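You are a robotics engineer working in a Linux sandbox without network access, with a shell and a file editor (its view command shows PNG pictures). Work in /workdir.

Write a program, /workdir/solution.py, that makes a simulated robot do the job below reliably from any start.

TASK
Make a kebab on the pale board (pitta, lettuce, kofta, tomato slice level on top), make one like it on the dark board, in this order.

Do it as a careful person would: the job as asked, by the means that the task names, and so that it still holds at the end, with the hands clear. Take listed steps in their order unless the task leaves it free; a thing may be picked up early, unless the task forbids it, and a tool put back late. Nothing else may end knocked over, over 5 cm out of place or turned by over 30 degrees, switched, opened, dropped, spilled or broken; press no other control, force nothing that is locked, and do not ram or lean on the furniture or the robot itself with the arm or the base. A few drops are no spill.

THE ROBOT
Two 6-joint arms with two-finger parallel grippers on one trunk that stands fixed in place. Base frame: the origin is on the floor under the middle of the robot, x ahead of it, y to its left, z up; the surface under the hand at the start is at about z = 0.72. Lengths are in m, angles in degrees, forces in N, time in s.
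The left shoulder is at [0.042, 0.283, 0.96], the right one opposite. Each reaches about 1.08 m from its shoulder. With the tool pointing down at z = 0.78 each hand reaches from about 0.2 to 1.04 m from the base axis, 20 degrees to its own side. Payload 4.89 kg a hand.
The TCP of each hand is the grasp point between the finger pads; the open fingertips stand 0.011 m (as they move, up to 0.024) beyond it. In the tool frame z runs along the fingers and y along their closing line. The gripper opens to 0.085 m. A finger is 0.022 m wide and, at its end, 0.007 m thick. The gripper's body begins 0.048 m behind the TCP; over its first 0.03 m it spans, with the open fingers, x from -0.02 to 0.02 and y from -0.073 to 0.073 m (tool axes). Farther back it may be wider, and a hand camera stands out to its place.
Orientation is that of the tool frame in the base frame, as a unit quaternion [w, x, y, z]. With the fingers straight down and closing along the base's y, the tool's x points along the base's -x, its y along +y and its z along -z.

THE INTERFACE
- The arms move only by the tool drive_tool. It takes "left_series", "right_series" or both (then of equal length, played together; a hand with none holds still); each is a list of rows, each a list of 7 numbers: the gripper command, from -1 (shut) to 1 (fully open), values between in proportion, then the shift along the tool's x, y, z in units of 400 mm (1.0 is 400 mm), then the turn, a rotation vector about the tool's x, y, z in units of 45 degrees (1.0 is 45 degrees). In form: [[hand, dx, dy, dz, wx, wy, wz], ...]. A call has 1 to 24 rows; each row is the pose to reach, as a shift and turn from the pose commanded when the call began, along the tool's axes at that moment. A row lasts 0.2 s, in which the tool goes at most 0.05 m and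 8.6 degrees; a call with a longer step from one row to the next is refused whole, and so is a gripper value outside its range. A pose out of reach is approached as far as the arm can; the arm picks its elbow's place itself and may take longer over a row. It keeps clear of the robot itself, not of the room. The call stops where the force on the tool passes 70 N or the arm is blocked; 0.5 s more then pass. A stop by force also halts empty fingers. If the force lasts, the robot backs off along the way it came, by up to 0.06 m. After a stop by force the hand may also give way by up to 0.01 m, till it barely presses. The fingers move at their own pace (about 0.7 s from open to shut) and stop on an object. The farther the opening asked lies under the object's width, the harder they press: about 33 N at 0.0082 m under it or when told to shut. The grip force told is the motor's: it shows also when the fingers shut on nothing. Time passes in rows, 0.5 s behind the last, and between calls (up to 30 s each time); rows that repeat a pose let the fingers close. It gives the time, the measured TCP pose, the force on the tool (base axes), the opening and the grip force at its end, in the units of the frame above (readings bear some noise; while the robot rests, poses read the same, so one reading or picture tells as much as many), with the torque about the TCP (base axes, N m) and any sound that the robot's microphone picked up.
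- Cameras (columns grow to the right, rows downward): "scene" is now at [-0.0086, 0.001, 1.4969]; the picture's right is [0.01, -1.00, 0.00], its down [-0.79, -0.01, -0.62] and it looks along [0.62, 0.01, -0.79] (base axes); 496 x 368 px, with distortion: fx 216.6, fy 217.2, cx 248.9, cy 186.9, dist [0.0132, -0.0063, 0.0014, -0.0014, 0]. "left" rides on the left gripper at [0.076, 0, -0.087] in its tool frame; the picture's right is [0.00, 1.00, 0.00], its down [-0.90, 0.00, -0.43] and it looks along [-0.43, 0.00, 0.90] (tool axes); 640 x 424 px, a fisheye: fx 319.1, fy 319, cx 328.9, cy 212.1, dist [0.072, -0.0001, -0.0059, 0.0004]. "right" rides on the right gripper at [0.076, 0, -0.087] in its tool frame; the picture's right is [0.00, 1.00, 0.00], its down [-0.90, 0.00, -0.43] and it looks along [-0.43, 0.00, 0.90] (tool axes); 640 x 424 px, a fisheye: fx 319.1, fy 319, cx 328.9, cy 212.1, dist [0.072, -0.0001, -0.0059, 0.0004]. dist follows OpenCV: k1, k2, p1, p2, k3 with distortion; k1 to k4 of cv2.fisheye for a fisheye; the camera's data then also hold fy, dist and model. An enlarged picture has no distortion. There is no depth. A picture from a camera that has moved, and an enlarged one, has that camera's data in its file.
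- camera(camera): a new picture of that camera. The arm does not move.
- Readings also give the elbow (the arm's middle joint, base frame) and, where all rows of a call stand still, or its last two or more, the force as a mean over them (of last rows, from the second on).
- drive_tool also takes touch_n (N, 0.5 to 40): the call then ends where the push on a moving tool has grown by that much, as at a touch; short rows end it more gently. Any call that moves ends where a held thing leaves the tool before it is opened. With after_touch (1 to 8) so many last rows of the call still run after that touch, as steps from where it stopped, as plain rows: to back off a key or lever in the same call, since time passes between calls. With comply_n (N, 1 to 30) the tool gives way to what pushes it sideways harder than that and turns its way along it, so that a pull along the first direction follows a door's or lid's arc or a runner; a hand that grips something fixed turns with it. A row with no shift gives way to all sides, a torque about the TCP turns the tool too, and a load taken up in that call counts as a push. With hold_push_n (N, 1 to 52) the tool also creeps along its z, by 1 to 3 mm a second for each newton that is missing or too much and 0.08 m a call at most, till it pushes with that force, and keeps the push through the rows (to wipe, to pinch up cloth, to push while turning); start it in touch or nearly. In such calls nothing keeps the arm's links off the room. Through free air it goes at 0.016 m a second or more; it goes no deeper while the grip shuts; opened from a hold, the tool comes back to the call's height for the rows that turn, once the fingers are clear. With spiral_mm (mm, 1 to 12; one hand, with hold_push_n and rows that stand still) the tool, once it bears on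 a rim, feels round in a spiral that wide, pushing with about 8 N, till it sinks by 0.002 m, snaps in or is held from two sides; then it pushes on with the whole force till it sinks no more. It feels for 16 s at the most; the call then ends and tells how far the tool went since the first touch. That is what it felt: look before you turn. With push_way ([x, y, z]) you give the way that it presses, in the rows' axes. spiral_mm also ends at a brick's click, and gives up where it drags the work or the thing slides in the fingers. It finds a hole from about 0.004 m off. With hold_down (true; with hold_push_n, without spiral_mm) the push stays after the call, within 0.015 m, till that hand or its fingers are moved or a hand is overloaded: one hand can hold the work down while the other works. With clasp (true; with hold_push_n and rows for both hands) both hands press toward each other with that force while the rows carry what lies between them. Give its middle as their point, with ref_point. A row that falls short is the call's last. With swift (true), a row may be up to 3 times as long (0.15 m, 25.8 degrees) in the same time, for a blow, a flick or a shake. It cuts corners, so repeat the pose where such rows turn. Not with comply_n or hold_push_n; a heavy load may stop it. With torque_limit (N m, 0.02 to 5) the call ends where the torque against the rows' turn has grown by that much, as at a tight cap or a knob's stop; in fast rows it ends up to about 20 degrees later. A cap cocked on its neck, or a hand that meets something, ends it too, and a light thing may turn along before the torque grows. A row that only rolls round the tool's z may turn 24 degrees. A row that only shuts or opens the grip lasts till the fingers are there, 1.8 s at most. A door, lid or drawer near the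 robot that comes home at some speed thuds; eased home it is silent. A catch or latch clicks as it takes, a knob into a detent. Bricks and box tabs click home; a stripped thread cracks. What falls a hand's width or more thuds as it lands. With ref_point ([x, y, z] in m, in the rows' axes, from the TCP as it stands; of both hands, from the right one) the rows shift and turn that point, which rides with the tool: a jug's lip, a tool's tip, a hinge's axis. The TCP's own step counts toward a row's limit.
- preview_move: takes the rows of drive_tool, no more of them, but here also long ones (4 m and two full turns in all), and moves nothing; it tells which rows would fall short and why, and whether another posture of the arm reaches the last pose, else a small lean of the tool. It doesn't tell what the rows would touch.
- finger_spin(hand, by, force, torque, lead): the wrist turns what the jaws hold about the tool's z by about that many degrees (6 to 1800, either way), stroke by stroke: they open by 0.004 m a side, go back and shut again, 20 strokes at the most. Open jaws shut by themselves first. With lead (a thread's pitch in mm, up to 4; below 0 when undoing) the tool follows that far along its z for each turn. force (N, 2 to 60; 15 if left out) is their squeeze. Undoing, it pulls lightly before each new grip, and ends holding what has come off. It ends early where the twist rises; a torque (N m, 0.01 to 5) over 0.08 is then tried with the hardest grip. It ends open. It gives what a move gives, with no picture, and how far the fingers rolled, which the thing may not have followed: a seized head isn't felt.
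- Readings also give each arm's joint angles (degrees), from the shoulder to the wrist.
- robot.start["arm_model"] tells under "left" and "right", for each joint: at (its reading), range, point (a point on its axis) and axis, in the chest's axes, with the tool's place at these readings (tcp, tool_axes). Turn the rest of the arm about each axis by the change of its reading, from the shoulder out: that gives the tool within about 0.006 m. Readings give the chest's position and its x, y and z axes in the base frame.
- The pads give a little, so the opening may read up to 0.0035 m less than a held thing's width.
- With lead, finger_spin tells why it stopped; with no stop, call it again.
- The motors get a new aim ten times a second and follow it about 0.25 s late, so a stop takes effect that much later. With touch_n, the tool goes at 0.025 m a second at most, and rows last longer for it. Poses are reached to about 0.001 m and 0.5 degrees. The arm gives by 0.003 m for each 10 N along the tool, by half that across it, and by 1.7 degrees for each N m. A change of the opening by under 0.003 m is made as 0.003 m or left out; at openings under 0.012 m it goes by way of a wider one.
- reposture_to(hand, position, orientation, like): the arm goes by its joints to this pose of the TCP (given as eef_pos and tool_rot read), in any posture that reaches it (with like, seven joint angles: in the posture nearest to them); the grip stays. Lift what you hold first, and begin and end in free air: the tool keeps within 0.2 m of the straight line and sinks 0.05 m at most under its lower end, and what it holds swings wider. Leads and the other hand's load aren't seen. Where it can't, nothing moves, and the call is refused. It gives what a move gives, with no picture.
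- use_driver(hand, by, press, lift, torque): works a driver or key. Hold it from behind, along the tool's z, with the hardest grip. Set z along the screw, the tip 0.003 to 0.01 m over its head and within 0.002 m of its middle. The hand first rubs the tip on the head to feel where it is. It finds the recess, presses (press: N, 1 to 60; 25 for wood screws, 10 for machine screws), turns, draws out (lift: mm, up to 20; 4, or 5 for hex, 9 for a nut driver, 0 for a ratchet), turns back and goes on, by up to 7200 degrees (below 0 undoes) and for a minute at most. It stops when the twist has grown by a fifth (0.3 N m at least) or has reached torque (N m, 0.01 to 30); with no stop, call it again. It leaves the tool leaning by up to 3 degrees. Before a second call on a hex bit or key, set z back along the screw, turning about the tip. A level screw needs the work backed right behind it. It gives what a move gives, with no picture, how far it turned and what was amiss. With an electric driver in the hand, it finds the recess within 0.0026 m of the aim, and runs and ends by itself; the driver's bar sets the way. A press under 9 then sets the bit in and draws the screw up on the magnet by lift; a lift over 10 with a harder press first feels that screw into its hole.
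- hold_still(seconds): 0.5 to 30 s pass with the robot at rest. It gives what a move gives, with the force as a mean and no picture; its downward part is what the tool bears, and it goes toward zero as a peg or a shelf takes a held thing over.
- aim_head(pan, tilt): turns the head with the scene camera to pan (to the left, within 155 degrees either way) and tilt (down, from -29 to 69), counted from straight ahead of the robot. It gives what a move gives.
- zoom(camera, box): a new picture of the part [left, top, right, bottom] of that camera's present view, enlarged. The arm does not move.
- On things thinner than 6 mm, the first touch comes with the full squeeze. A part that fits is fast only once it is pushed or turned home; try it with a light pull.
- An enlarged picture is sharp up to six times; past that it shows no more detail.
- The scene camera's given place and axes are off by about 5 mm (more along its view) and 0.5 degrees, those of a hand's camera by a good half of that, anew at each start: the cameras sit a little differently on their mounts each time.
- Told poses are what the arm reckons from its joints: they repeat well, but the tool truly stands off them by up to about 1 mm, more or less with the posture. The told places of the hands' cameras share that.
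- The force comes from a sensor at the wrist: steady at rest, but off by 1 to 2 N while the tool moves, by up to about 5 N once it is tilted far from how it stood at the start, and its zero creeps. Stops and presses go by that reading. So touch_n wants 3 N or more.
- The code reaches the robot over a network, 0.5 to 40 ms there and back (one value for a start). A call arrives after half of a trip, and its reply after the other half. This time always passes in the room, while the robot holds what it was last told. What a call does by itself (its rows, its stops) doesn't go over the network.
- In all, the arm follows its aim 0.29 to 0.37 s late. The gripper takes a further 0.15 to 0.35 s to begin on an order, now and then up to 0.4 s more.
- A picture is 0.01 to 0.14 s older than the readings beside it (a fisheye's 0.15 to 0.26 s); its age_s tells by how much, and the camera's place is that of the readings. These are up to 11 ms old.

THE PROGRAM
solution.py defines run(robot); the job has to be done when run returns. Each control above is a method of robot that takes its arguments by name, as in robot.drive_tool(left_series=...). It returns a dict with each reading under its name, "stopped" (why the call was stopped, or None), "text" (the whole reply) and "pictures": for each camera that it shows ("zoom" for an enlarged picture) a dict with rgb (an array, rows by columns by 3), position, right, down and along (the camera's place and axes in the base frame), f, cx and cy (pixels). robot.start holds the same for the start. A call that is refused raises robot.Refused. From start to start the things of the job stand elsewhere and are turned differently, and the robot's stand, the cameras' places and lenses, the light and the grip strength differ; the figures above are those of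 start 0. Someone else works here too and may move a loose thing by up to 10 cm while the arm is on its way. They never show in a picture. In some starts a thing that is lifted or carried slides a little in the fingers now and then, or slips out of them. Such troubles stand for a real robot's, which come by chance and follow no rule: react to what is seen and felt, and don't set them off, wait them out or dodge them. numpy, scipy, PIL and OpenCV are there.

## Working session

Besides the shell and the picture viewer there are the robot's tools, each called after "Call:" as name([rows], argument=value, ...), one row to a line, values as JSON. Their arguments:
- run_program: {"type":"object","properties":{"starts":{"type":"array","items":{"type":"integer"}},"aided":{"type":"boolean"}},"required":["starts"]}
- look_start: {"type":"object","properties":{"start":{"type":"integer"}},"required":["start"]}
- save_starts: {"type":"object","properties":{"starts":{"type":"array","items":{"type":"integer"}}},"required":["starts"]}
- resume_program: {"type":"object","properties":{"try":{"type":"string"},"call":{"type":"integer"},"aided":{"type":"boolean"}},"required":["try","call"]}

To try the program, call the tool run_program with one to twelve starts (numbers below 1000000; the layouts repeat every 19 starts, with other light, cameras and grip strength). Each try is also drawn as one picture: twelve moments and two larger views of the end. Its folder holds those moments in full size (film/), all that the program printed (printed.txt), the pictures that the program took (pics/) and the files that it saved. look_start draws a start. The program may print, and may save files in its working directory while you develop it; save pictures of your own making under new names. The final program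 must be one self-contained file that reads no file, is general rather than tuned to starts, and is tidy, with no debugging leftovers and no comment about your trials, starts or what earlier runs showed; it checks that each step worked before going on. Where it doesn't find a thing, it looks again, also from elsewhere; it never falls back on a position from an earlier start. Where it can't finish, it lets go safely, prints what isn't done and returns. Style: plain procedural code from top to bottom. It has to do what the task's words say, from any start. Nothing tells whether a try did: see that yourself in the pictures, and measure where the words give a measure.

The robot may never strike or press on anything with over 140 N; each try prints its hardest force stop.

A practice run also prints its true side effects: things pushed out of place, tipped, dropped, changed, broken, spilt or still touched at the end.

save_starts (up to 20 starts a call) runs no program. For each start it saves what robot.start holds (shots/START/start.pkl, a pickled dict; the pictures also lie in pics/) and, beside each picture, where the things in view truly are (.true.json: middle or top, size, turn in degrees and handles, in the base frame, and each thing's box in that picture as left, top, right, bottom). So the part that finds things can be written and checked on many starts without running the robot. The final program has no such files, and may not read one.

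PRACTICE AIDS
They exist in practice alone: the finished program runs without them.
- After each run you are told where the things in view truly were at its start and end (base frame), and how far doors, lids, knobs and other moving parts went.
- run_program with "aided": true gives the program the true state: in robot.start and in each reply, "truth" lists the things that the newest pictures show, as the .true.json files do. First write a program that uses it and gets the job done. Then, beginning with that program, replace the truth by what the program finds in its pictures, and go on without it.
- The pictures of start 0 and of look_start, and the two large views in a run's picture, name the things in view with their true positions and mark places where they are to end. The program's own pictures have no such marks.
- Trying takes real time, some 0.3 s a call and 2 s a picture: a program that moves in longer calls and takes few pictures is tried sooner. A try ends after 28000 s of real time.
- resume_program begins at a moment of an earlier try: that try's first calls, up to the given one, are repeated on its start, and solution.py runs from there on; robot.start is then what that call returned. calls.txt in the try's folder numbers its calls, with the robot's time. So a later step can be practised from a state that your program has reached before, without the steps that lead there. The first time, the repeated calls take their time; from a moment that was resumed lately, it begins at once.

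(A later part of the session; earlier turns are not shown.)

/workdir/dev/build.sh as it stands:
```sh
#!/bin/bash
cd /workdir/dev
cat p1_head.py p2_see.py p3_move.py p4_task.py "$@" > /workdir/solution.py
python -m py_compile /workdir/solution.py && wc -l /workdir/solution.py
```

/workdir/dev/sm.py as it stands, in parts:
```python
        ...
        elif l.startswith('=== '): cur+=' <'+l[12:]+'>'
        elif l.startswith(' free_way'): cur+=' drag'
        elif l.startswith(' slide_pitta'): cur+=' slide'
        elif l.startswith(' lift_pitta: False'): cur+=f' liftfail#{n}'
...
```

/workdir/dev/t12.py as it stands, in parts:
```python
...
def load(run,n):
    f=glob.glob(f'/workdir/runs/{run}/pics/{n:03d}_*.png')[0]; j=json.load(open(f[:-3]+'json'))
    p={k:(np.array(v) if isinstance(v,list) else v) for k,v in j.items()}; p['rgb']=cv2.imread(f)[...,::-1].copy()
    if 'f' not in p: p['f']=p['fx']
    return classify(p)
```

Call:
resume_program(try="104_start147", call=51, aided=true)

```text
start 147: the program ran to its end; ended at 117 s after 18 calls; force stops 0; side effects: none; picture: runs/116_start147/film.png
truly, at the start (base frame, m): warm pitta middle [0.64, 0.43, 0.751]; warm pitta middle [0.827, 0.376, 0.751]; cos lettuce leaf middle [0.717, -0.347, 0.732], turned -105.0 degrees; cos lettuce leaf middle [0.812, -0.373, 0.732], turned -105.0 degrees; lamb kofta middle [0.568, -0.311, 0.734]; lamb kofta middle [0.636, -0.332, 0.733]; tomato slice middle [0.792, 0.169, 0.729]; tomato slice middle [0.811, 0.096, 0.729]; pale board middle [0.584, 0.162, 0.729], turned 75.0 degrees; dark board middle [0.525, -0.071, 0.729], turned 11.0 degrees; white fillings tray middle [0.694, -0.343, 0.726], turned -105.0 degrees; slatted trivet middle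 [0.64, 0.429, 0.734], turned -92.0 degrees; white tomato dish middle [0.801, 0.133, 0.724], turned -76.0 degrees; slatted trivet middle [0.827, 0.377, 0.734], turned -93.0 degrees
truly, at the end (base frame, m): warm pitta middle [0.588, 0.168, 0.741]; warm pitta middle [0.827, 0.376, 0.751]; cos lettuce leaf middle [0.717, -0.347, 0.732], turned -105.0 degrees; cos lettuce leaf middle [0.812, -0.373, 0.732], turned -105.0 degrees; lamb kofta middle [0.568, -0.311, 0.734]; lamb kofta middle [0.636, -0.332, 0.733]; tomato slice middle [0.792, 0.169, 0.729]; tomato slice middle [0.811, 0.096, 0.729]; pale board middle [0.584, 0.162, 0.729], turned 75.0 degrees; dark board middle [0.525, -0.071, 0.729], turned 11.0 degrees; white tomato dish middle [0.801, 0.133, 0.724], turned -76.0 degrees; slatted trivet middle [0.64, 0.429, 0.734], turned -92.0 degrees; slatted trivet middle [0.827, 0.377, 0.734], turned -93.0 degrees; white fillings tray middle [0.694, -0.343, 0.726], turned -105.0 degrees
True
```

```bash
cd /workdir; for d in runs/115_* runs/116_*; do echo $d; cut -c1-130 $d/log.txt | grep -v "choose_hand\|camera\|lies_right\| spot\| drag" | tail -n +15; done; cd dev; cat > e50.py <<'E'
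LAYERS = ("lettuce", "kofta", "tomato")
E
./build.sh hooks.py drop.py e50.py
```

```text
runs/115_start141
  #1 t=89.6 l rows 2 p [0.59, 0.2209, 0.8986] F [0.2, 0.2, 0.2] w 0.0853 gf 0.1   
 inspect: pitta [0.562  0.2103] yaw 98 z 0.7200 fit 0.54 | err [  2.  -12.7] true z 0.732 yaw None
  #3 t=92.9 l rows 12 p [0.5701, 0.1568, 0.7979] F [0.4, -0.1, 0.7] w 0.0299 gf 0.1   
  #4 t=96.3 l rows 20 p [0.5703, 0.1568, 0.7643] F [0.8, 0.2, 2.5] w 0.0302 gf 0.1 {'touch_n': 3} STOP stopped in row 14 (left han
  #5 t=101.3 l rows 22 p [0.5747, 0.0558, 0.764] F [0.5, 1.6, 2.2] w 0.0302 gf 0.1 {'touch_n': 8}  
      TRUTH t=101.3 warm pitta [0.569, 0.137, 0.74] yaw None tilt None top 0.745 corners [[0.592, 0.228, 0.731], [0.536, 0.215, 0.
  #6 t=103.1 l rows 6 p [0.5757, 0.0315, 0.764] F [0.4, 1.6, 1.9] w 0.0302 gf 0.5 {'touch_n': 8}  
      TRUTH t=103.1 warm pitta [0.57, 0.111, 0.741] yaw None tilt None top 0.745 corners [[0.595, 0.202, 0.741], [0.537, 0.189, 0.
  #7 t=104.0 l rows 1 p [0.5759, 0.0313, 0.8039] F [0.2, -0.1, -0.3] w 0.0299 gf 0.0   
 slide_pitta: True
  #8 t=107.0 l rows 12 p [0.5972, 0.0831, 0.8894] F [0.2, -0.3, -0.2] w 0.0853 gf 0.0   
 inspect: pitta [0.568 0.107] yaw 92 z 0.7380 fit 0.58 | err [-2. -6.] true z 0.741 yaw None
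  #10 t=108.4 l rows 3 p [0.567, 0.0867, 0.7936] F [0.9, 0.0, 0.7] w 0.0605 gf 0.0   
  #11 t=111.7 l rows 20 p [0.5677, 0.0866, 0.7595] F [0.4, 0.0, 2.4] w 0.0605 gf 0.9 {'touch_n': 3} STOP stopped in row 14 (left h
  #12 t=113.8 l rows 7 p [0.5678, 0.0604, 0.7591] F [0.9, 2.3, 3.1] w 0.0605 gf 0.1 {'touch_n': 8}  
      TRUTH t=113.8 warm pitta [0.572, 0.091, 0.741] yaw None tilt None top 0.746 corners [[0.554, 0.175, 0.741], [0.533, 0.012, 0
  #13 t=114.6 l rows 1 p [0.5676, 0.0594, 0.7977] F [0.8, -0.1, -0.1] w 0.0605 gf 0.0   
 slide_pitta: True
  #14 t=115.8 l rows 3 p [0.5983, 0.0823, 0.8893] F [0.6, -0.4, -0.3] w 0.0853 gf 0.1   
 inspect: pitta [0.571 0.084] yaw 88 z 0.7380 fit 0.64 | err [-1. -7.] true z 0.741 yaw None
 add_layer: True
runs/116_start147
  #1 t=87.5 l rows 2 p [0.6573, 0.2869, 0.8987] F [0.0, -0.2, 0.9] w 0.0851 gf 0.0   
 inspect: pitta [0.627 0.282] yaw 86 z 0.7200 fit 0.60 | err [  0. -15.] true z 0.731 yaw None
  #3 t=91.0 l rows 13 p [0.6192, 0.228, 0.7981] F [0.1, -0.4, 1.5] w 0.0304 gf 0.0   
  #4 t=94.2 l rows 20 p [0.6205, 0.2279, 0.7648] F [0.0, 0.0, 2.1] w 0.0304 gf 0.4 {'touch_n': 3} STOP stopped in row 13 (left han
  #5 t=99.3 l rows 22 p [0.5852, 0.1315, 0.7639] F [0.2, 0.6, 1.5] w 0.0304 gf 1.1 {'touch_n': 8}  
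      TRUTH t=99.3 warm pitta [0.609, 0.234, 0.739] yaw None tilt None top 0.746 corners [[0.604, 0.316, 0.724], [0.556, 0.137, 0.
  #6 t=101.1 l rows 6 p [0.5769, 0.108, 0.7637] F [0.7, -0.8, 0.6] w 0.0304 gf 0.1 {'touch_n': 8}  
      TRUTH t=101.1 warm pitta [0.609, 0.222, 0.74] yaw None tilt None top 0.75 corners [[0.595, 0.301, 0.733], [0.563, 0.146, 0.7
  #7 t=102.0 l rows 1 p [0.577, 0.1079, 0.804] F [-0.6, -0.4, 0.5] w 0.0304 gf 0.0   
 slide_pitta: True
  #8 t=105.2 l rows 13 p [0.6122, 0.155, 0.8887] F [-0.8, -1.3, 0.1] w 0.0848 gf 0.0   
  #10 t=106.5 l rows 2 p [0.6361, 0.2112, 0.8889] F [-0.7, -0.6, 0.2] w 0.0848 gf 0.1   
 inspect: pitta [0.607 0.216] yaw 82 z 0.7380 fit 0.66 | err [-2. -7.] true z 0.74 yaw None
  #12 t=108.0 l rows 3 p [0.598, 0.1976, 0.7934] F [-0.7, 0.0, 0.8] w 0.0602 gf 0.0   
  #13 t=111.3 l rows 20 p [0.5993, 0.1975, 0.7598] F [-0.7, -0.6, 2.3] w 0.0602 gf 1.1 {'touch_n': 3} STOP stopped in row 14 (left
  #14 t=114.7 l rows 14 p [0.5746, 0.1398, 0.7597] F [0.9, 1.6, 3.4] w 0.0602 gf 0.8 {'touch_n': 8}  
      TRUTH t=114.7 warm pitta [0.588, 0.168, 0.741] yaw None tilt None top 0.753 corners [[0.595, 0.253, 0.741], [0.534, 0.102, 0
  #15 t=115.6 l rows 1 p [0.574, 0.1391, 0.7987] F [-0.6, -0.3, -0.1] w 0.0602 gf 0.3   
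 slide_pitta: True
  #16 t=116.8 l rows 3 p [0.6126, 0.1544, 0.8892] F [-0.7, -0.5, 0.1] w 0.0848 gf 0.1   
 inspect: pitta [0.586 0.163] yaw 76 z 0.7380 fit 0.67 | err [-2. -5.] true z 0.741 yaw None
 add_layer: True
1288 /workdir/solution.py
```

```bash
cd /workdir/dev; ls -d ../runs/11[4-9]_* ../runs/12*_* 2>/dev/null; mkdir -p v12; cp p?_*.py v12/; ./build.sh hooks.py drop.py e50.py; tail -3 ../solution.py
```

```text
../runs/114_start141
../runs/115_start141
../runs/116_start147
1288 /workdir/solution.py
        drive(cell, hand, way); set_opening(cell, hand, wide); set_opening(cell, hand, start[5])
    return _approach(cell, hand, thing, stack)
LAYERS = ("lettuce", "kofta", "tomato")
```

Call:
run_program(starts=[126,127,128,129,130,131,132,133,134,135,136,140], aided=true)

```text
start 126: the program ran to its end; ended at 347 s after 259 calls; force stops 0; side effects: none; picture: runs/117_start126/film.png
truly, at the start (base frame, m): warm pitta middle [0.572, 0.267, 0.751]; warm pitta middle [0.826, 0.259, 0.751]; cos lettuce leaf middle [0.708, -0.441, 0.732], turned -110.0 degrees; cos lettuce leaf middle [0.801, -0.475, 0.732], turned -110.0 degrees; lamb kofta middle [0.563, -0.39, 0.734]; lamb kofta middle [0.629, -0.418, 0.733]; tomato slice middle [0.846, -0.039, 0.729]; tomato slice middle [0.831, -0.113, 0.729]; pale board middle [0.572, 0.072, 0.729], turned -174.0 degrees; dark board middle [0.558, -0.138, 0.729], turned -83.0 degrees; white fillings tray middle [0.686, -0.434, 0.726], turned -110.0 degrees; slatted trivet middle [0.571, 0.266, 0.734], turned -110.0 degrees; slatted trivet middle [0.826, 0.26, 0.734], turned -58.0 degrees; white tomato dish middle [0.839, -0.076, 0.724], turned -102.0 degrees
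truly, at the end (base frame, m): warm pitta middle [0.572, 0.267, 0.751]; warm pitta middle [0.826, 0.259, 0.751]; cos lettuce leaf middle [0.581, 0.071, 0.746], turned -172.0 degrees; cos lettuce leaf middle [0.56, -0.134, 0.746], turned -83.0 degrees; lamb kofta middle [0.559, -0.136, 0.752]; lamb kofta middle [0.573, 0.07, 0.752]; tomato slice middle [0.558, -0.138, 0.765]; tomato slice middle [0.577, 0.069, 0.765]; pale board middle [0.572, 0.072, 0.729], turned -174.0 degrees; dark board middle [0.557, -0.139, 0.729], turned -82.0 degrees; white fillings tray middle [0.686, -0.434, 0.726], turned -110.0 degrees; slatted trivet middle [0.571, 0.266, 0.734], turned -110.0 degrees
Both kebabs are made.

start 127: the program ran to its end; ended at 188 s after 139 calls; force stops 0; side effects: none; picture: runs/117_start127/film.png
truly, at the start (base frame, m): warm pitta middle [0.46, 0.426, 0.751]; warm pitta middle [0.752, 0.332, 0.751]; cos lettuce leaf middle [0.565, -0.298, 0.732], turned -89.0 degrees; cos lettuce leaf middle [0.663, -0.296, 0.732], turned -89.0 degrees; lamb kofta middle [0.411, -0.303, 0.734]; lamb kofta middle [0.482, -0.304, 0.733]; tomato slice middle [0.739, 0.0, 0.729]; tomato slice middle [0.766, -0.071, 0.729]; pale board middle [0.535, 0.196, 0.729], turned -134.0 degrees; dark board middle [0.568, -0.061, 0.729], turned -92.0 degrees; white fillings tray middle [0.541, -0.3, 0.726], turned -89.0 degrees; slatted trivet middle [0.752, 0.332, 0.734], turned -121.0 degrees; slatted trivet middle [0.459, 0.425, 0.734], turned -60.0 degrees; white tomato dish middle [0.753, -0.035, 0.724], turned -70.0 degrees
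truly, at the end (base frame, m): warm pitta middle [0.46, 0.426, 0.751]; warm pitta middle [0.752, 0.332, 0.751]; cos lettuce leaf middle [0.696, -0.118, 0.728], turned -59.0 degrees; cos lettuce leaf middle [0.663, -0.296, 0.732], turned -89.0 degrees; lamb kofta middle [0.411, -0.303, 0.734]; lamb kofta middle [0.482, -0.305, 0.733]; tomato slice middle [0.74, 0.001, 0.729]; tomato slice middle [0.767, -0.07, 0.729]; pale board middle [0.535, 0.196, 0.729], turned -134.0 degrees; dark board middle [0.568, -0.061, 0.729], turned -92.0 degrees; slatted trivet middle [0.459, 0.425, 0.734], turned -60.0 degrees; white fillings tray middle [0.541, -0.3, 0.726], turned -89.0 degrees
Not done: the kebab on the pale board lacks its lettuce and all that comes after it.

start 128: the program ran to its end; ended at 408 s after 285 calls; force stops 0; side effects: none; picture: runs/117_start128/film.png
truly, at the start (base frame, m): warm pitta middle [0.64, 0.43, 0.751]; warm pitta middle [0.827, 0.376, 0.751]; cos lettuce leaf middle [0.717, -0.347, 0.732], turned -105.0 degrees; cos lettuce leaf middle [0.812, -0.373, 0.732], turned -105.0 degrees; lamb kofta middle [0.568, -0.311, 0.734]; lamb kofta middle [0.636, -0.332, 0.733]; tomato slice middle [0.792, 0.169, 0.729]; tomato slice middle [0.811, 0.096, 0.729]; pale board middle [0.584, 0.162, 0.729], turned 75.0 degrees; dark board middle [0.525, -0.071, 0.729], turned 11.0 degrees; white fillings tray middle [0.694, -0.343, 0.726], turned -105.0 degrees; white tomato dish middle [0.801, 0.133, 0.724], turned -76.0 degrees; slatted trivet middle [0.64, 0.429, 0.734], turned -92.0 degrees; slatted trivet middle [0.827, 0.377, 0.734], turned -93.0 degrees
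truly, at the end (base frame, m): warm pitta middle [0.64, 0.43, 0.751]; warm pitta middle [0.827, 0.376, 0.751]; cos lettuce leaf middle [0.591, 0.161, 0.746], turned -103.0 degrees; cos lettuce leaf middle [0.525, -0.074, 0.746], turned -171.0 degrees; lamb kofta middle [0.523, -0.072, 0.752]; lamb kofta middle [0.593, 0.162, 0.752]; tomato slice middle [0.527, -0.073, 0.766]; tomato slice middle [0.587, 0.172, 0.765]; pale board middle [0.584, 0.162, 0.729], turned 75.0 degrees; dark board middle [0.525, -0.071, 0.729], turned 11.0 degrees; slatted trivet middle [0.64, 0.429, 0.734], turned -92.0 degrees; white fillings tray middle [0.694, -0.343, 0.726], turned -105.0 degrees
Both kebabs are made.

start 129: the program ran to its end; ended at 452 s after 331 calls; force stops 0; side effects: none; picture: runs/117_start129/film.png
truly, at the start (base frame, m): warm pitta middle [0.62, 0.332, 0.751]; warm pitta middle [0.793, 0.301, 0.751]; cos lettuce leaf middle [0.666, -0.4, 0.732], turned -87.0 degrees; cos lettuce leaf middle [0.764, -0.395, 0.732], turned -87.0 degrees; lamb kofta middle [0.513, -0.412, 0.734]; lamb kofta middle [0.584, -0.411, 0.733]; tomato slice middle [0.831, -0.101, 0.729]; tomato slice middle [0.864, -0.169, 0.729]; pale board middle [0.56, 0.09, 0.729], turned 16.0 degrees; dark board middle [0.625, -0.13, 0.729], turned -92.0 degrees; white fillings tray middle [0.643, -0.403, 0.726], turned -87.0 degrees; slatted trivet middle [0.62, 0.331, 0.734], turned -80.0 degrees; slatted trivet middle [0.794, 0.302, 0.734], turned -105.0 degrees; white tomato dish middle [0.848, -0.135, 0.724], turned -64.0 degrees
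truly, at the end (base frame, m): warm pitta middle [0.62, 0.332, 0.751]; warm pitta middle [0.793, 0.301, 0.751]; cos lettuce leaf middle [0.564, 0.093, 0.746], turned -164.0 degrees; cos lettuce leaf middle [0.626, -0.128, 0.746], turned -87.0 degrees; lamb kofta middle [0.565, 0.094, 0.752]; lamb kofta middle [0.625, -0.133, 0.752]; tomato slice middle [0.568, 0.095, 0.766]; tomato slice middle [0.624, -0.135, 0.765]; pale board middle [0.56, 0.09, 0.729], turned 16.0 degrees; dark board middle [0.621, -0.129, 0.729], turned -92.0 degrees; white fillings tray middle [0.643, -0.405, 0.726], turned -87.0 degrees; slatted trivet middle [0.62, 0.331, 0.734], turned -80.0 degrees
Both kebabs are made.

start 130: the program ran to its end; ended at 322 s after 232 calls; force stops 0; side effects: none; picture: runs/117_start130/film.png
truly, at the start (base frame, m): warm pitta middle [0.59, 0.415, 0.751]; warm pitta middle [0.798, 0.289, 0.751]; cos lettuce leaf middle [0.652, -0.303, 0.732], turned -86.0 degrees; cos lettuce leaf middle [0.75, -0.296, 0.732], turned -86.0 degrees; lamb kofta middle [0.499, -0.317, 0.734]; lamb kofta middle [0.571, -0.315, 0.733]; tomato slice middle [0.813, 0.083, 0.729]; tomato slice middle [0.794, 0.01, 0.729]; pale board middle [0.587, 0.173, 0.729], turned 92.0 degrees; dark board middle [0.55, -0.064, 0.729], turned -86.0 degrees; slatted trivet middle [0.798, 0.29, 0.734], turned -70.0 degrees; slatted trivet middle [0.59, 0.414, 0.734], turned -67.0 degrees; white fillings tray middle [0.629, -0.306, 0.726], turned -86.0 degrees; white tomato dish middle [0.803, 0.047, 0.724], turned -104.0 degrees
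truly, at the end (base frame, m): warm pitta middle [0.59, 0.415, 0.751]; warm pitta middle [0.798, 0.289, 0.751]; cos lettuce leaf middle [0.586, 0.175, 0.746], turned -84.0 degrees; cos lettuce leaf middle [0.554, -0.067, 0.746], turned -86.0 degrees; lamb kofta middle [0.555, -0.061, 0.752]; lamb kofta middle [0.588, 0.172, 0.752]; tomato slice middle [0.558, -0.062, 0.766]; tomato slice middle [0.59, 0.172, 0.765]; pale board middle [0.587, 0.173, 0.729], turned 92.0 degrees; dark board middle [0.55, -0.064, 0.729], turned -86.0 degrees; slatted trivet middle [0.59, 0.414, 0.734], turned -67.0 degrees; white fillings tray middle [0.629, -0.31, 0.726], turned -85.0 degrees
Both kebabs are made.

start 131: the program ran to its end; ended at 307 s after 240 calls; force stops 0; side effects: none; picture: runs/117_start131/film.png
truly, at the start (base frame, m): warm pitta middle [0.568, 0.327, 0.751]; warm pitta middle [0.81, 0.268, 0.751]; cos lettuce leaf middle [0.717, -0.449, 0.732], turned -97.0 degrees; cos lettuce leaf middle [0.815, -0.461, 0.732], turned -97.0 degrees; lamb kofta middle [0.564, -0.433, 0.734]; lamb kofta middle [0.635, -0.444, 0.733]; tomato slice middle [0.831, -0.029, 0.729]; tomato slice middle [0.875, -0.092, 0.729]; pale board middle [0.599, 0.062, 0.729], turned 8.0 degrees; dark board middle [0.559, -0.156, 0.729], turned 84.0 degrees; white fillings tray middle [0.694, -0.447, 0.726], turned -97.0 degrees; slatted trivet middle [0.568, 0.326, 0.734], turned -103.0 degrees
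truly, at the end (base frame, m): warm pitta middle [0.568, 0.327, 0.751]; warm pitta middle [0.81, 0.268, 0.751]; cos lettuce leaf middle [0.602, 0.062, 0.746], turned -170.0 degrees; cos lettuce leaf middle [0.562, -0.152, 0.746], turned -96.0 degrees; lamb kofta middle [0.603, 0.064, 0.752]; lamb kofta middle [0.561, -0.15, 0.752]; tomato slice middle [0.606, 0.065, 0.766]; tomato slice middle [0.562, -0.144, 0.765]; pale board middle [0.599, 0.062, 0.729], turned 8.0 degrees; dark board middle [0.559, -0.156, 0.729], turned 84.0 degrees; slatted trivet middle [0.568, 0.326, 0.734], turned -103.0 degrees; white fillings tray middle [0.694, -0.447, 0.726], turned -97.0 degrees
Both kebabs are made.

start 132: the program ran to its end; ended at 336 s after 263 calls; force stops 0; side effects: none; picture: runs/117_start132/film.png
truly, at the start (base frame, m): warm pitta middle [0.475, 0.263, 0.751]; warm pitta middle [0.791, 0.201, 0.751]; cos lettuce leaf middle [0.576, -0.473, 0.732], turned -87.0 degrees; cos lettuce leaf middle [0.674, -0.468, 0.732], turned -87.0 degrees; lamb kofta middle [0.422, -0.483, 0.734]; lamb kofta middle [0.494, -0.482, 0.733]; tomato slice middle [0.749, 0.018, 0.729]; tomato slice middle [0.751, -0.058, 0.729]; pale board middle [0.534, 0.03, 0.729], turned -37.0 degrees; dark board middle [0.496, -0.221, 0.729], turned 29.0 degrees; slatted trivet middle [0.475, 0.263, 0.734], turned -97.0 degrees; white fillings tray middle [0.553, -0.475, 0.726], turned -87.0 degrees; white tomato dish middle [0.75, -0.02, 0.724], turned -89.0 degrees; slatted trivet middle [0.791, 0.201, 0.734], turned -93.0 degrees
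truly, at the end (base frame, m): warm pitta middle [0.475, 0.263, 0.751]; warm pitta middle [0.791, 0.201, 0.751]; cos lettuce leaf middle [0.531, 0.026, 0.746], turned -44.0 degrees; cos lettuce leaf middle [0.489, -0.229, 0.746], turned 25.0 degrees; lamb kofta middle [0.489, -0.227, 0.752]; lamb kofta middle [0.533, 0.025, 0.752]; tomato slice middle [0.532, 0.025, 0.765]; tomato slice middle [0.493, -0.227, 0.765]; pale board middle [0.534, 0.03, 0.729], turned -37.0 degrees; dark board middle [0.496, -0.222, 0.729], turned 29.0 degrees; white fillings tray middle [0.553, -0.475, 0.726], turned -87.0 degrees; slatted trivet middle [0.475, 0.263, 0.734], turned -97.0 degrees
Both kebabs are made.

start 133: the program ran to its end; ended at 393 s after 289 calls; force stops 0; side effects: none; picture: runs/117_start133/film.png
truly, at the start (base frame, m): warm pitta middle [0.524, 0.403, 0.751]; warm pitta middle [0.839, 0.341, 0.751]; cos lettuce leaf middle [0.555, -0.323, 0.732], turned -89.0 degrees; cos lettuce leaf middle [0.653, -0.321, 0.732], turned -89.0 degrees; lamb kofta middle [0.401, -0.33, 0.734]; lamb kofta middle [0.473, -0.331, 0.733]; tomato slice middle [0.738, -0.039, 0.729]; tomato slice middle [0.709, -0.109, 0.729]; pale board middle [0.622, 0.167, 0.729], turned -87.0 degrees; dark board middle [0.485, -0.055, 0.729], turned 168.0 degrees; white fillings tray middle [0.531, -0.325, 0.726], turned -89.0 degrees; slatted trivet middle [0.524, 0.403, 0.734], turned -83.0 degrees; white tomato dish middle [0.724, -0.074, 0.724], turned -112.0 degrees; slatted trivet middle [0.839, 0.341, 0.734], turned -71.0 degrees
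truly, at the end (base frame, m): warm pitta middle [0.524, 0.403, 0.751]; warm pitta middle [0.839, 0.341, 0.751]; cos lettuce leaf middle [0.618, 0.161, 0.746], turned -88.0 degrees; cos lettuce leaf middle [0.544, -0.172, 0.728], turned 177.0 degrees; lamb kofta middle [0.401, -0.322, 0.734]; lamb kofta middle [0.616, 0.156, 0.752]; tomato slice middle [0.738, -0.039, 0.729]; tomato slice middle [0.615, 0.159, 0.765]; pale board middle [0.622, 0.167, 0.729], turned -87.0 degrees; dark board middle [0.488, -0.047, 0.729], turned 172.0 degrees; slatted trivet middle [0.524, 0.403, 0.734], turned -83.0 degrees; white fillings tray middle [0.531, -0.319, 0.726], turned -89.0 degrees
Not done: the kebab on the dark board lacks its lettuce and all that comes after it.

start 134: the program ran to its end; ended at 429 s after 295 calls; force stops 0; side effects: none; picture: runs/117_start134/film.png
truly, at the start (base frame, m): warm pitta middle [0.484, 0.404, 0.751]; warm pitta middle [0.777, 0.371, 0.751]; cos lettuce leaf middle [0.535, -0.346, 0.732], turned -105.0 degrees; cos lettuce leaf middle [0.631, -0.371, 0.732], turned -105.0 degrees; lamb kofta middle [0.386, -0.31, 0.734]; lamb kofta middle [0.455, -0.33, 0.733]; tomato slice middle [0.723, 0.197, 0.729]; tomato slice middle [0.736, 0.122, 0.729]; pale board middle [0.435, 0.21, 0.729], turned -25.0 degrees; dark board middle [0.461, -0.011, 0.729], turned 178.0 degrees; slatted trivet middle [0.484, 0.403, 0.734], turned -55.0 degrees; white fillings tray middle [0.513, -0.341, 0.726], turned -105.0 degrees; white tomato dish middle [0.729, 0.159, 0.724], turned -80.0 degrees; slatted trivet middle [0.777, 0.372, 0.734], turned -80.0 degrees
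truly, at the end (base frame, m): warm pitta middle [0.484, 0.404, 0.751]; warm pitta middle [0.777, 0.371, 0.751]; cos lettuce leaf middle [0.456, -0.013, 0.746], turned -178.0 degrees; cos lettuce leaf middle [0.433, 0.209, 0.746], turned 153.0 degrees; lamb kofta middle [0.463, -0.013, 0.752]; lamb kofta middle [0.435, 0.21, 0.752]; tomato slice middle [0.469, -0.015, 0.766]; tomato slice middle [0.434, 0.212, 0.765]; pale board middle [0.435, 0.21, 0.729], turned -25.0 degrees; dark board middle [0.461, -0.011, 0.729], turned 178.0 degrees; slatted trivet middle [0.484, 0.403, 0.734], turned -55.0 degrees; white fillings tray middle [0.513, -0.342, 0.726], turned -105.0 degrees
Both kebabs are made.

start 135: the program ran to its end; ended at 307 s after 217 calls; force stops 0; side effects: none; picture: runs/117_start135/film.png
truly, at the start (base frame, m): warm pitta middle [0.536, 0.471, 0.751]; warm pitta middle [0.807, 0.341, 0.751]; cos lettuce leaf middle [0.621, -0.28, 0.732], turned -89.0 degrees; cos lettuce leaf middle [0.72, -0.278, 0.732], turned -89.0 degrees; lamb kofta middle [0.468, -0.286, 0.734]; lamb kofta middle [0.539, -0.287, 0.733]; tomato slice middle [0.878, 0.063, 0.729]; tomato slice middle [0.841, -0.003, 0.729]; pale board middle [0.487, 0.238, 0.729], turned 93.0 degrees; dark board middle [0.678, -0.035, 0.729], turned -88.0 degrees; white fillings tray middle [0.598, -0.282, 0.726], turned -89.0 degrees; slatted trivet middle [0.536, 0.47, 0.734], turned -70.0 degrees; slatted trivet middle [0.808, 0.341, 0.734], turned -123.0 degrees
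truly, at the end (base frame, m): warm pitta middle [0.536, 0.471, 0.751]; warm pitta middle [0.807, 0.341, 0.751]; cos lettuce leaf middle [0.485, 0.242, 0.746], turned -88.0 degrees; cos lettuce leaf middle [0.68, -0.038, 0.746], turned -88.0 degrees; lamb kofta middle [0.484, 0.24, 0.752]; lamb kofta middle [0.678, -0.043, 0.752]; tomato slice middle [0.679, -0.038, 0.765]; tomato slice middle [0.482, 0.239, 0.765]; pale board middle [0.487, 0.238, 0.729], turned 93.0 degrees; dark board middle [0.678, -0.035, 0.729], turned -88.0 degrees; slatted trivet middle [0.536, 0.47, 0.734], turned -70.0 degrees; white fillings tray middle [0.598, -0.282, 0.726], turned -89.0 degrees
Both kebabs are made.

start 136: the program ran to its end; ended at 370 s after 297 calls; force stops 0; side effects: none; picture: runs/117_start136/film.png
truly, at the start (base frame, m): warm pitta middle [0.55, 0.214, 0.745]; warm pitta middle [0.746, 0.192, 0.751]; cos lettuce leaf middle [0.63, -0.489, 0.732], turned -78.0 degrees; cos lettuce leaf middle [0.727, -0.468, 0.732], turned -78.0 degrees; lamb kofta middle [0.481, -0.524, 0.734]; lamb kofta middle [0.551, -0.511, 0.733]; tomato slice middle [0.771, -0.183, 0.729]; tomato slice middle [0.746, -0.255, 0.729]; pale board middle [0.498, 0.034, 0.729], turned -98.0 degrees; dark board middle [0.536, -0.249, 0.729], turned 5.0 degrees; slatted trivet middle [0.585, 0.25, 0.734], turned -90.0 degrees; slatted trivet middle [0.746, 0.193, 0.734], turned -120.0 degrees; white fillings tray middle [0.608, -0.495, 0.726], turned -78.0 degrees; white tomato dish middle [0.759, -0.219, 0.724], turned -109.0 degrees
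truly, at the end (base frame, m): warm pitta middle [0.55, 0.214, 0.745]; warm pitta middle [0.746, 0.192, 0.751]; cos lettuce leaf middle [0.497, 0.043, 0.746], turned -93.0 degrees; cos lettuce leaf middle [0.56, -0.358, 0.728], turned -177.0 degrees; lamb kofta middle [0.496, 0.038, 0.752]; lamb kofta middle [0.55, -0.507, 0.733]; tomato slice middle [0.494, 0.041, 0.765]; tomato slice middle [0.746, -0.255, 0.729]; pale board middle [0.498, 0.034, 0.729], turned -98.0 degrees; dark board middle [0.536, -0.248, 0.729], turned 5.0 degrees; white fillings tray middle [0.607, -0.491, 0.726], turned -78.0 degrees; slatted trivet middle [0.585, 0.25, 0.734], turned -90.0 degrees
Not done: the kebab on the dark board lacks its lettuce and all that comes after it.

start 140: the program ran to its end; ended at 555 s after 393 calls; force stops 0; side effects: none; picture: runs/117_start140/film.png
truly, at the start (base frame, m): warm pitta middle [0.573, 0.475, 0.751]; warm pitta middle [0.762, 0.42, 0.751]; cos lettuce leaf middle [0.714, -0.296, 0.732], turned -92.0 degrees; cos lettuce leaf middle [0.813, -0.299, 0.732], turned -92.0 degrees; lamb kofta middle [0.56, -0.294, 0.734]; lamb kofta middle [0.632, -0.299, 0.733]; tomato slice middle [0.779, 0.096, 0.729]; tomato slice middle [0.792, 0.021, 0.729]; pale board middle [0.475, 0.214, 0.729], turned -125.0 degrees; dark board middle [0.517, -0.028, 0.729], turned 169.0 degrees; white fillings tray middle [0.691, -0.297, 0.726], turned -92.0 degrees; white tomato dish middle [0.786, 0.059, 0.724], turned -80.0 degrees; slatted trivet middle [0.762, 0.421, 0.734], turned -61.0 degrees; slatted trivet middle [0.573, 0.474, 0.734], turned -90.0 degrees
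truly, at the end (base frame, m): warm pitta middle [0.573, 0.475, 0.751]; warm pitta middle [0.762, 0.42, 0.751]; cos lettuce leaf middle [0.484, 0.229, 0.746], turned -128.0 degrees; cos lettuce leaf middle [0.528, -0.032, 0.746], turned 169.0 degrees; lamb kofta middle [0.475, 0.226, 0.752]; lamb kofta middle [0.533, -0.033, 0.752]; tomato slice middle [0.532, -0.031, 0.765]; tomato slice middle [0.479, 0.23, 0.766]; pale board middle [0.475, 0.214, 0.729], turned -125.0 degrees; dark board middle [0.517, -0.028, 0.729], turned 169.0 degrees; slatted trivet middle [0.573, 0.474, 0.734], turned -90.0 degrees; slatted trivet middle [0.762, 0.421, 0.734], turned -61.0 degrees
Both kebabs are made.
```

```bash
cd /workdir/dev; sed -i "s/l.startswith(' free_way'): cur+=' drag'/l.startswith(' drag'): cur+=f' drag#{n}'/; s/l.startswith(' slide_pitta'): cur/l.startswith(' slide_pitta: True'): cur/" sm.py; python sm.py '117_*'
```

```text
117_start126 4.5N carryfail#16 gone#20 search drag#30 miss#33 drag#40 15.1N | 4.8N carryfail#70 drag#77 5.1N | 3.9N carryfail#105 drag#112 3.2N | miss#136 3.2N carryfail#148 drag#160 miss#160 drag#166 2.2N | 5.2N carryfail#194 drag#203 6.5N | 4.2N carryfail#231 drag#238 3.9N |  |  | t=347.0
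117_start127 4.4N carryfail#16 gone#20 search drag#30 miss#33 drag#40 drag#51 miss#51 drag#62 miss#62 drag#73 miss#73 nogrip#90 miss#90 drag#101 miss#101 nogrip#118 miss#118 nogrip#136 miss#136 | Not done: the kebab on the pale board lacks its lettuce and  t=187.7
117_start128 5.3N carryfail#16 drag#26 4.2N | 4.0N carryfail#55 gone#61 search drag#71 4.6N | 4.2N carryfail#100 drag#107 3.8N | miss#132 LOST#142 24.8N LOST#145 carryfail#148 gone#152 search miss#164 3.8N | 4.7N carryfail#196 4.3N LOST#208 carryfail#208 3.4N LOST#218 carryfail#218 drag#225 5.7N | 3.8N carryfail#254 drag#264 4.1N |  |  | t=407.9
117_start129 5.1N carryfail#16 drag#27 drag#40 miss#40 drag#51 miss#51 nogrip#68 miss#68 drag#74 3.9N | 5.5N carryfail#103 drag#112 drag#123 miss#123 drag#129 drag#140 miss#140 6.5N | 4.8N carryfail#168 drag#177 4.3N | miss#201 3.8N carryfail#213 drag#225 miss#225 drag#231 4.4N | 5.3N carryfail#259 gone#263 search drag#273 5.1N | 4.4N carryfail#301 drag#310 3.9N |  |  | t=452.0
117_start130 5.4N carryfail#16 drag#23 4.9N | 5.3N carryfail#54 4.4N | 4.1N carryfail#87 4.9N | miss#114 miss#122 4.9N carryfail#134 drag#143 4.1N | 5.8N carryfail#171 drag#180 5.6N | 3.4N carryfail#209 4.1N |  |  | t=322.4
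117_start131 5.3N carryfail#16 gone#20 search drag#30 4.6N | 5.8N carryfail#58 drag#67 5.4N | 3.8N carryfail#97 drag#104 4.5N | miss#128 4.8N LOST#137 carryfail#140 3.3N | 5.3N carryfail#173 drag#180 5.3N | 4.2N carryfail#208 drag#219 4.1N |  |  | t=306.8
117_start132 4.7N carryfail#16 drag#23 nogrip#40 miss#40 drag#46 4.0N slid | 4.4N carryfail#74 4.5N | 3.7N carryfail#107 drag#114 3.6N | miss#138 4.1N carryfail#150 3.0N | 5.9N carryfail#187 drag#194 5.7N | 3.6N carryfail#222 drag#231 drag#242 miss#242 3.4N |  |  | t=335.6
117_start133 5.0N carryfail#16 drag#23 4.3N LOST#32 carryfail#32 drag#40 3.8N | 4.6N carryfail#68 drag#79 5.4N | 3.7N carryfail#107 drag#118 4.0N | miss#143 3.9N LOST#152 carryfail#155 LOST#166 LOST#168 nogrip#173 miss#173 drag#179 nogrip#196 miss#196 drag#202 nogrip#221 miss#221 drag#227 nogrip#246 miss#246 drag#252 nogrip#269 miss#269 nogrip#286 miss#286 | Not done: the kebab on the dark board lacks its lettuce and  t=393.4
117_start134 miss#12 2.5N carryfail#24 3.3N | 4.5N carryfail#55 drag#66 drag#79 miss#79 drag#85 drag#98 miss#98 drag#104 4.8N | 3.9N carryfail#133 drag#141 4.3N | 5.1N carryfail#172 drag#181 drag#192 miss#192 drag#198 15.3N | 4.7N carryfail#226 drag#235 5.7N | 4.2N carryfail#264 drag#274 4.2N |  |  | t=429.2
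117_start135 3.7N carryfail#16 drag#26 4.5N | 4.9N carryfail#55 4.7N | 3.5N carryfail#88 3.3N | miss#115 4.2N carryfail#127 5.6N | 3.8N carryfail#158 4.2N | 3.3N carryfail#188 drag#196 3.5N |  |  | t=307.0
117_start136 5.3N carryfail#16 drag#25 5.3N | 6.0N carryfail#53 drag#62 5.0N | 3.9N carryfail#90 4.4N | miss#117 7.5N carryfail#129 nogrip#147 miss#147 nogrip#164 miss#164 nogrip#181 miss#181 nogrip#198 miss#198 nogrip#215 miss#215 nogrip#232 miss#232 drag#243 miss#243 nogrip#260 miss#260 nogrip#277 miss#277 nogrip#294 miss#294 | Not done: the kebab on the dark board lacks its lettuce and  t=369.8
117_start140 4.8N carryfail#16 drag#23 14.6N LOST#32 nostack#32 LOST#34 drag#44 4.2N LOST#53 carryfail#53 drag#60 LOST#68 5.0N | 3.8N carryfail#88 gone#92 search drag#102 4.0N LOST#111 carryfail#111 drag#120 4.6N | 4.1N carryfail#149 3.7N | miss#177 2.6N LOST#186 carryfail#189 LOST#206 4.3N LOST#209 carryfail#209 miss#220 LOST#234 2.9N LOST#237 LOST#251 3.4N LOST#254 nostack#254 slid | 4.4N carryfail#275 drag#284 3.2N LOST#293 carryfail#293 drag#300 6.5N LOST#309 carryfail#309 drag#316 drag#327 miss#327 drag#335 9.9N | 4.0N carryfail#364 drag#372 4.7N |  |  | t=554.7
```

```bash
cd /workdir; for s in 136 133; do echo == $s; awk '/add_layer/{n++} n>=3' runs/117_start$s/log.txt | grep -v "spot:\|lies_right\|choose_hand\|camera" | cut -c1-135 | sed -n '22,75p'; done; cd dev; python - <<'E'
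import pickle,cv2,numpy as np,glob
ims=[]
for s,ns in ((127,(44,65,93,121)),(133,(160,175,199,250)),(136,(131,150,184,246))):
    fs=sorted(glob.glob(f'/workdir/runs/117_start{s}/view*.pkl'))
    for n in ns:
        f=min(fs,key=lambda f:abs(int(f[-7:-4])-n)); d=pickle.load(open(f,'rb')); im=cv2.resize(cv2.imdecode(d['png'],1)[...,::-1].copy(),(390,258),interpolation=cv2.INTER_AREA)
        cv2.putText(im,f'{s} {f[-7:-4]}',(3,14),0,.5,(0,255,255),1); ims.append(im)
cv2.imwrite('/tmp/a.png',np.vstack([np.hstack(ims[i:i+4]) for i in range(0,12,4)]))
E
```

```text
== 136
DROP ('lettuce', 'dark board') 0.91 [ 0.5814 -0.3638]
  #126 t=166.7 r rows 17 p [0.5682, -0.3546, 0.8307] F [0.4, -1.1, 0.4] w 0.0848 gf 0.0   
      TRUTH t=166.7 cos lettuce leaf [0.549, -0.373, 0.729] yaw -174.0 tilt 9 top None
  #127 t=167.5 r rows 1 p [0.5682, -0.3548, 0.8308] F [0.5, -1.0, 0.3] w 0.0848 gf 0.0   
  #128 t=168.8 r rows 1 p [0.5682, -0.3548, 0.8308] F [0.4, -0.6, 0.2] w 0.0767 gf 0.2   
  #129 t=169.6 r rows 1 p [0.568, -0.3545, 0.8337] F [0.4, -0.4, -0.2] w 0.0767 gf 0.1   
 approach_stack: False
  #131 t=171.2 r rows 1 p [0.5975, -0.352, 0.8347] F [-0.1, -0.7, 0.3] w 0.0848 gf 0.1   
 inspect: lettuce [ 0.5478 -0.3749] yaw 6 z 0.7240 fit 0.82 | err [-1.2 -1.9] true z 0.729 yaw -174.0
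 choose_grip: {'cost': 0.983, 'along': -0.006, 'turn': 0, 'width': 0.078, 'across': 0.0, 'opening': 0.085}
  #133 t=172.8 r rows 4 p [0.542, -0.3753, 0.7749] F [0.2, -0.2, 0.0] w 0.0848 gf 0.1   
  #135 t=173.8 r rows 1 p [0.5386, -0.3749, 0.7569] F [0.3, -0.3, 0.0] w 0.0848 gf 0.1   
  #136 t=176.1 r rows 11 p [0.5391, -0.3751, 0.7383] F [0.0, -0.3, 0.4] w 0.0848 gf 0.1 {'touch_n': 3} STOP stopped in row 9 (right han
  #137 t=177.0 r rows 1 p [0.5386, -0.3758, 0.7438] F [0.2, -0.8, 0.6] w 0.0848 gf 0.0   
  #138 t=178.4 r rows 1 p [0.5385, -0.3759, 0.7439] F [0.5, -0.3, 0.1] w 0.0749 gf 0.1   
  #139 t=179.7 r rows 1 p [0.5385, -0.3759, 0.7439] F [0.2, 0.0, 0.0] w 0.0848 gf 0.1   
  #140 t=181.0 r rows 1 p [0.5385, -0.3759, 0.7439] F [0.1, -0.3, 0.1] w 0.0728 gf 0.1   
  #141 t=182.2 r rows 1 p [0.5385, -0.3759, 0.7439] F [0.6, -0.3, 0.2] w 0.0848 gf 0.1   
  #142 t=183.7 r rows 1 p [0.5386, -0.376, 0.7439] F [0.0, -0.8, 0.3] w 0.0712 gf 0.0   
  #143 t=184.9 r rows 1 p [0.5386, -0.3754, 0.7438] F [0.2, 0.2, 0.2] w 0.0853 gf 0.0   
  #144 t=186.2 r rows 1 p [0.5386, -0.3755, 0.7438] F [0.0, -0.8, 0.2] w 0.0692 gf 0.0   
  #145 t=187.4 r rows 1 p [0.5386, -0.3755, 0.7438] F [-0.2, -0.4, 0.0] w 0.0853 gf 0.0   
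  #146 t=188.7 r rows 1 p [0.5387, -0.3757, 0.744] F [0.3, -1.9, 0.7] w 0.0671 gf 0.9   
  #147 t=189.9 r rows 1 p [0.5387, -0.3757, 0.744] F [0.0, -0.8, 0.0] w 0.0853 gf 0.0   
 squeeze: False
 pick_filling: None
  #148 t=191.2 r rows 3 p [0.5774, -0.372, 0.835] F [-0.1, -0.8, 0.3] w 0.0853 gf 0.0   
 inspect: lettuce [ 0.5468 -0.3729] yaw 5 z 0.7240 fit 0.83 | err [-1.2 -0.9] true z 0.729 yaw -175.0
 choose_grip: {'cost': 1.3, 'along': -0.018, 'turn': 0, 'width': 0.075, 'across': 0.0, 'opening': 0.085}
 free_way: (array([0.03, 0.  ]), np.float64(-0.03261007068780589))
  #150 t=192.8 r rows 4 p [0.5285, -0.3746, 0.7752] F [-0.1, -0.8, 0.2] w 0.0853 gf 0.1   
  #152 t=193.8 r rows 1 p [0.526, -0.375, 0.7575] F [0.5, -0.3, 0.5] w 0.0853 gf 0.2   
  #153 t=196.0 r rows 11 p [0.5265, -0.3753, 0.7411] F [0.2, -0.4, 0.5] w 0.0853 gf 0.0 {'touch_n': 3} STOP stopped in row 8 (right han
  #154 t=196.8 r rows 1 p [0.5266, -0.3741, 0.7472] F [-0.1, -1.0, -0.2] w 0.0853 gf 0.0   
  #155 t=198.1 r rows 1 p [0.5266, -0.3743, 0.7477] F [-0.2, 0.0, 1.0] w 0.0712 gf 0.0   
  #156 t=199.3 r rows 1 p [0.5266, -0.3743, 0.7476] F [0.0, -0.4, 0.2] w 0.0853 gf 0.0   
  #157 t=200.6 r rows 1 p [0.5265, -0.3744, 0.7481] F [0.0, -1.0, 1.2] w 0.0697 gf 0.8   
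  #158 t=202.2 r rows 1 p [0.5265, -0.3744, 0.747] F [0.0, -0.5, -0.1] w 0.0853 gf 0.0   
  #159 t=203.5 r rows 1 p [0.5267, -0.3746, 0.7487] F [-0.7, -1.6, 2.6] w 0.0676 gf 1.6   
  #160 t=205.0 r rows 1 p [0.5268, -0.3747, 0.7475] F [0.1, -0.6, 0.5] w 0.0853 gf 0.1   
  #161 t=206.2 r rows 1 p [0.5267, -0.3747, 0.7485] F [-0.1, -1.4, 3.2] w 0.0668 gf 1.9   
  #162 t=207.7 r rows 1 p [0.5268, -0.3751, 0.7478] F [0.4, -0.4, 0.2] w 0.0853 gf 0.1   
  #163 t=208.9 r rows 1 p [0.527, -0.3753, 0.7492] F [-0.1, -1.2, 3.9] w 0.0647 gf 1.9   
      TRUTH t=208.9 cos lettuce leaf [0.548, -0.369, 0.729] yaw -173.0 tilt 9 top None
      TRUTH t=208.9 lamb kofta [0.55, -0.507, 0.733] yaw None tilt None top 0.743 corners [[0.544, -0.44, 0.729], [0.525, -0.452, 0.733
      TRUTH t=208.9 white fillings tray [0.607, -0.491, 0.726] yaw -78.0 tilt 0 top None
  #164 t=210.6 r rows 1 p [0.5269, -0.3752, 0.7493] F [0.0, -0.4, -0.1] w 0.0853 gf 0.0   
 squeeze: False
 pick_filling: None
  #165 t=212.1 r rows 4 p [0.5758, -0.3696, 0.835] F [0.0, -0.1, 0.2] w 0.0853 gf 0.0   
 inspect: lettuce [ 0.5468 -0.3709] yaw 8 z 0.7240 fit 0.83 | err [-1.2 -1.9] true z 0.729 yaw -173.0
 choose_grip: {'cost': 1.658, 'along': -0.006, 'turn': 0, 'width': 0.078, 'across': 0.0, 'opening': 0.085}
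  #167 t=213.5 r rows 3 p [0.5406, -0.3712, 0.7751] F [-0.2, -0.2, 0.6] w 0.0853 gf 0.1   
  #169 t=214.5 r rows 1 p [0.5365, -0.3717, 0.7573] F [0.3, -0.4, 0.2] w 0.0853 gf 0.1   
== 133
DROP ('lettuce', 'dark board') 1.07 [ 0.4886 -0.1506]
  #152 t=220.7 r rows 19 p [0.4894, -0.1639, 0.835] F [-0.2, 0.0, -0.3] w 0.0739 gf 0.2  STOP stopped in row 18 (right hand): the held 
      TRUTH t=220.7 cos lettuce leaf [0.521, -0.192, 0.728] yaw 180.0 tilt 7 top None
  #153 t=222.1 r rows 1 p [0.4895, -0.1637, 0.835] F [-0.3, 0.2, 0.0] w 0.0847 gf 0.1   
  #154 t=223.4 r rows 1 p [0.4895, -0.1637, 0.835] F [-0.1, 0.5, 0.1] w 0.0749 gf 0.1   
  #155 t=224.2 r rows 1 p [0.4894, -0.178, 0.8353] F [-0.3, 0.7, -0.3] w 0.0749 gf 0.0   
 approach_stack: False
  #157 t=225.8 r rows 1 p [0.5187, -0.1846, 0.8353] F [0.2, 0.2, -0.1] w 0.0847 gf 0.0   
 inspect: lettuce [ 0.5184 -0.1925] yaw 0 z 0.7240 fit 0.82 | err [-2.6 -0.5] true z 0.728 yaw 180.0
 choose_grip: {'cost': 0.953, 'along': -0.006, 'turn': 0, 'width': 0.078, 'across': 0.0, 'opening': 0.085}
  #159 t=227.0 r rows 2 p [0.5123, -0.1922, 0.7749] F [0.2, 0.3, 0.3] w 0.0847 gf 0.0   
  #161 t=228.0 r rows 1 p [0.5092, -0.1933, 0.7566] F [0.4, 0.5, -0.4] w 0.0847 gf 0.0   
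  #162 t=230.6 r rows 11 p [0.5092, -0.1932, 0.7348] F [0.5, 0.9, 0.7] w 0.0852 gf 0.4 {'touch_n': 3} STOP stopped in row 10 (right han
  #163 t=231.4 r rows 1 p [0.5089, -0.1935, 0.7402] F [0.3, 0.5, -0.2] w 0.0847 gf 0.1   
  #164 t=232.7 r rows 1 p [0.5089, -0.1935, 0.7403] F [0.4, 0.3, -0.2] w 0.0739 gf 0.3   
      TRUTH t=232.7 cos lettuce leaf [0.522, -0.195, 0.731] yaw -179.0 tilt 15 top None
  #165 t=233.9 r rows 1 p [0.5089, -0.1935, 0.7403] F [0.4, 0.1, -0.4] w 0.0852 gf 0.0   
  #166 t=235.5 r rows 1 p [0.5089, -0.1936, 0.7404] F [0.1, 0.5, 0.0] w 0.0725 gf 0.3  STOP stopped in row 1 (right hand): the held thi
  #167 t=236.7 r rows 1 p [0.5089, -0.1936, 0.7403] F [0.3, 0.3, -0.1] w 0.0852 gf 0.0   
  #168 t=238.9 r rows 1 p [0.5089, -0.1935, 0.7407] F [0.1, 0.2, -0.2] w 0.0708 gf 0.4  STOP stopped in row 1 (right hand): the held th
      TRUTH t=238.9 cos lettuce leaf [0.521, -0.191, 0.734] yaw 174.0 tilt 25 top None
      TRUTH t=238.9 lamb kofta [0.401, -0.324, 0.733] yaw None tilt None top 0.744 corners [[0.416, -0.265, 0.734], [0.381, -0.273, 0.7
      TRUTH t=238.9 white fillings tray [0.531, -0.32, 0.726] yaw -89.0 tilt 0 top None
  #169 t=239.9 r rows 1 p [0.5088, -0.1934, 0.7407] F [0.5, 0.3, -0.3] w 0.0852 gf 0.0   
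  #170 t=241.4 r rows 1 p [0.5091, -0.1934, 0.7409] F [0.0, 0.6, 0.9] w 0.0691 gf 0.3   
  #171 t=242.8 r rows 1 p [0.5091, -0.1934, 0.7408] F [0.2, 0.2, -0.2] w 0.0852 gf 0.1   
  #172 t=244.1 r rows 1 p [0.5091, -0.1933, 0.7414] F [-0.2, 0.6, 1.3] w 0.0672 gf 0.3   
  #173 t=245.3 r rows 1 p [0.5089, -0.1933, 0.7403] F [0.0, 0.0, -0.3] w 0.0852 gf 0.1   
 squeeze: False
 pick_filling: None
  #174 t=246.8 r rows 4 p [0.5483, -0.1927, 0.8352] F [0.4, 0.2, -0.1] w 0.0852 gf 0.0   
 inspect: lettuce [ 0.5214 -0.1905] yaw 2 z 0.7240 fit 0.82 | err [-0.6 -1.5] true z 0.729 yaw -178.0
 choose_grip: {'cost': 1.402, 'along': -0.018, 'turn': 0, 'width': 0.075, 'across': 0.0, 'opening': 0.085}
 free_way: (array([0.015, 0.026]), np.float64(0.1815024342454948))
  #176 t=248.6 r rows 2 p [0.521, -0.1903, 0.799] F [0.0, 0.2, 0.1] w 0.0149 gf 0.0   
  #177 t=252.7 r rows 20 p [0.5215, -0.1901, 0.7515] F [0.7, 0.1, 1.0] w 0.0149 gf 0.2 {'touch_n': 3} STOP stopped in row 18 (right han
  #178 t=255.2 r rows 9 p [0.5392, -0.1597, 0.7508] F [-0.5, -1.2, 1.0] w 0.0149 gf 0.0 {'touch_n': 8}  
      TRUTH t=255.2 cos lettuce leaf [0.523, -0.185, 0.732] yaw -178.0 tilt 18 top None
  #179 t=256.0 r rows 1 p [0.5393, -0.1596, 0.7913] F [0.4, 0.4, -0.1] w 0.0151 gf 0.0   
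      TRUTH t=256.0 cos lettuce leaf [0.523, -0.187, 0.728] yaw -177.0 tilt 7 top None
 drag: None
  #180 t=258.0 r rows 3 p [0.5665, -0.164, 0.8351] F [-0.1, 0.0, -0.1] w 0.0852 gf 0.1   
 inspect: lettuce [ 0.5214 -0.1875] yaw 3 z 0.7240 fit 0.83 | err [-1.6 -0.5] true z 0.728 yaw -177.0
 choose_grip: {'cost': 1.414, 'along': -0.006, 'turn': 0, 'width': 0.078, 'across': 0.0, 'opening': 0.085}
  #182 t=259.6 r rows 4 p [0.5151, -0.188, 0.775] F [0.0, 0.6, 0.4] w 0.0852 gf 0.0   
  #184 t=260.7 r rows 1 p [0.5136, -0.1877, 0.7567] F [0.5, 0.2, 0.2] w 0.0852 gf 0.1   
  #185 t=262.9 r rows 11 p [0.5135, -0.1882, 0.7403] F [0.2, 0.4, 0.3] w 0.0852 gf 0.1 {'touch_n': 3} STOP stopped in row 8 (right hand
  #186 t=263.7 r rows 1 p [0.5132, -0.1879, 0.7455] F [-0.1, 0.1, -0.1] w 0.0852 gf 0.0   
  #187 t=265.0 r rows 1 p [0.5132, -0.1879, 0.7455] F [0.1, 0.3, -0.4] w 0.0744 gf 0.1   
  #188 t=266.2 r rows 1 p [0.5132, -0.1879, 0.7455] F [0.0, 0.1, -0.3] w 0.0852 gf 0.1   
  #189 t=267.4 r rows 1 p [0.5132, -0.1879, 0.7455] F [-0.2, 0.3, -0.3] w 0.0725 gf 0.0   
  #190 t=268.7 r rows 1 p [0.5132, -0.1879, 0.7455] F [-0.3, 0.5, -0.3] w 0.0852 gf 0.1   
  #191 t=269.9 r rows 1 p [0.5135, -0.1883, 0.7472] F [-0.1, -0.4, 3.7] w 0.0691 gf 1.4   
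  #192 t=271.2 r rows 1 p [0.5133, -0.1877, 0.7461] F [0.2, 0.6, -0.1] w 0.0852 gf 0.1   
```

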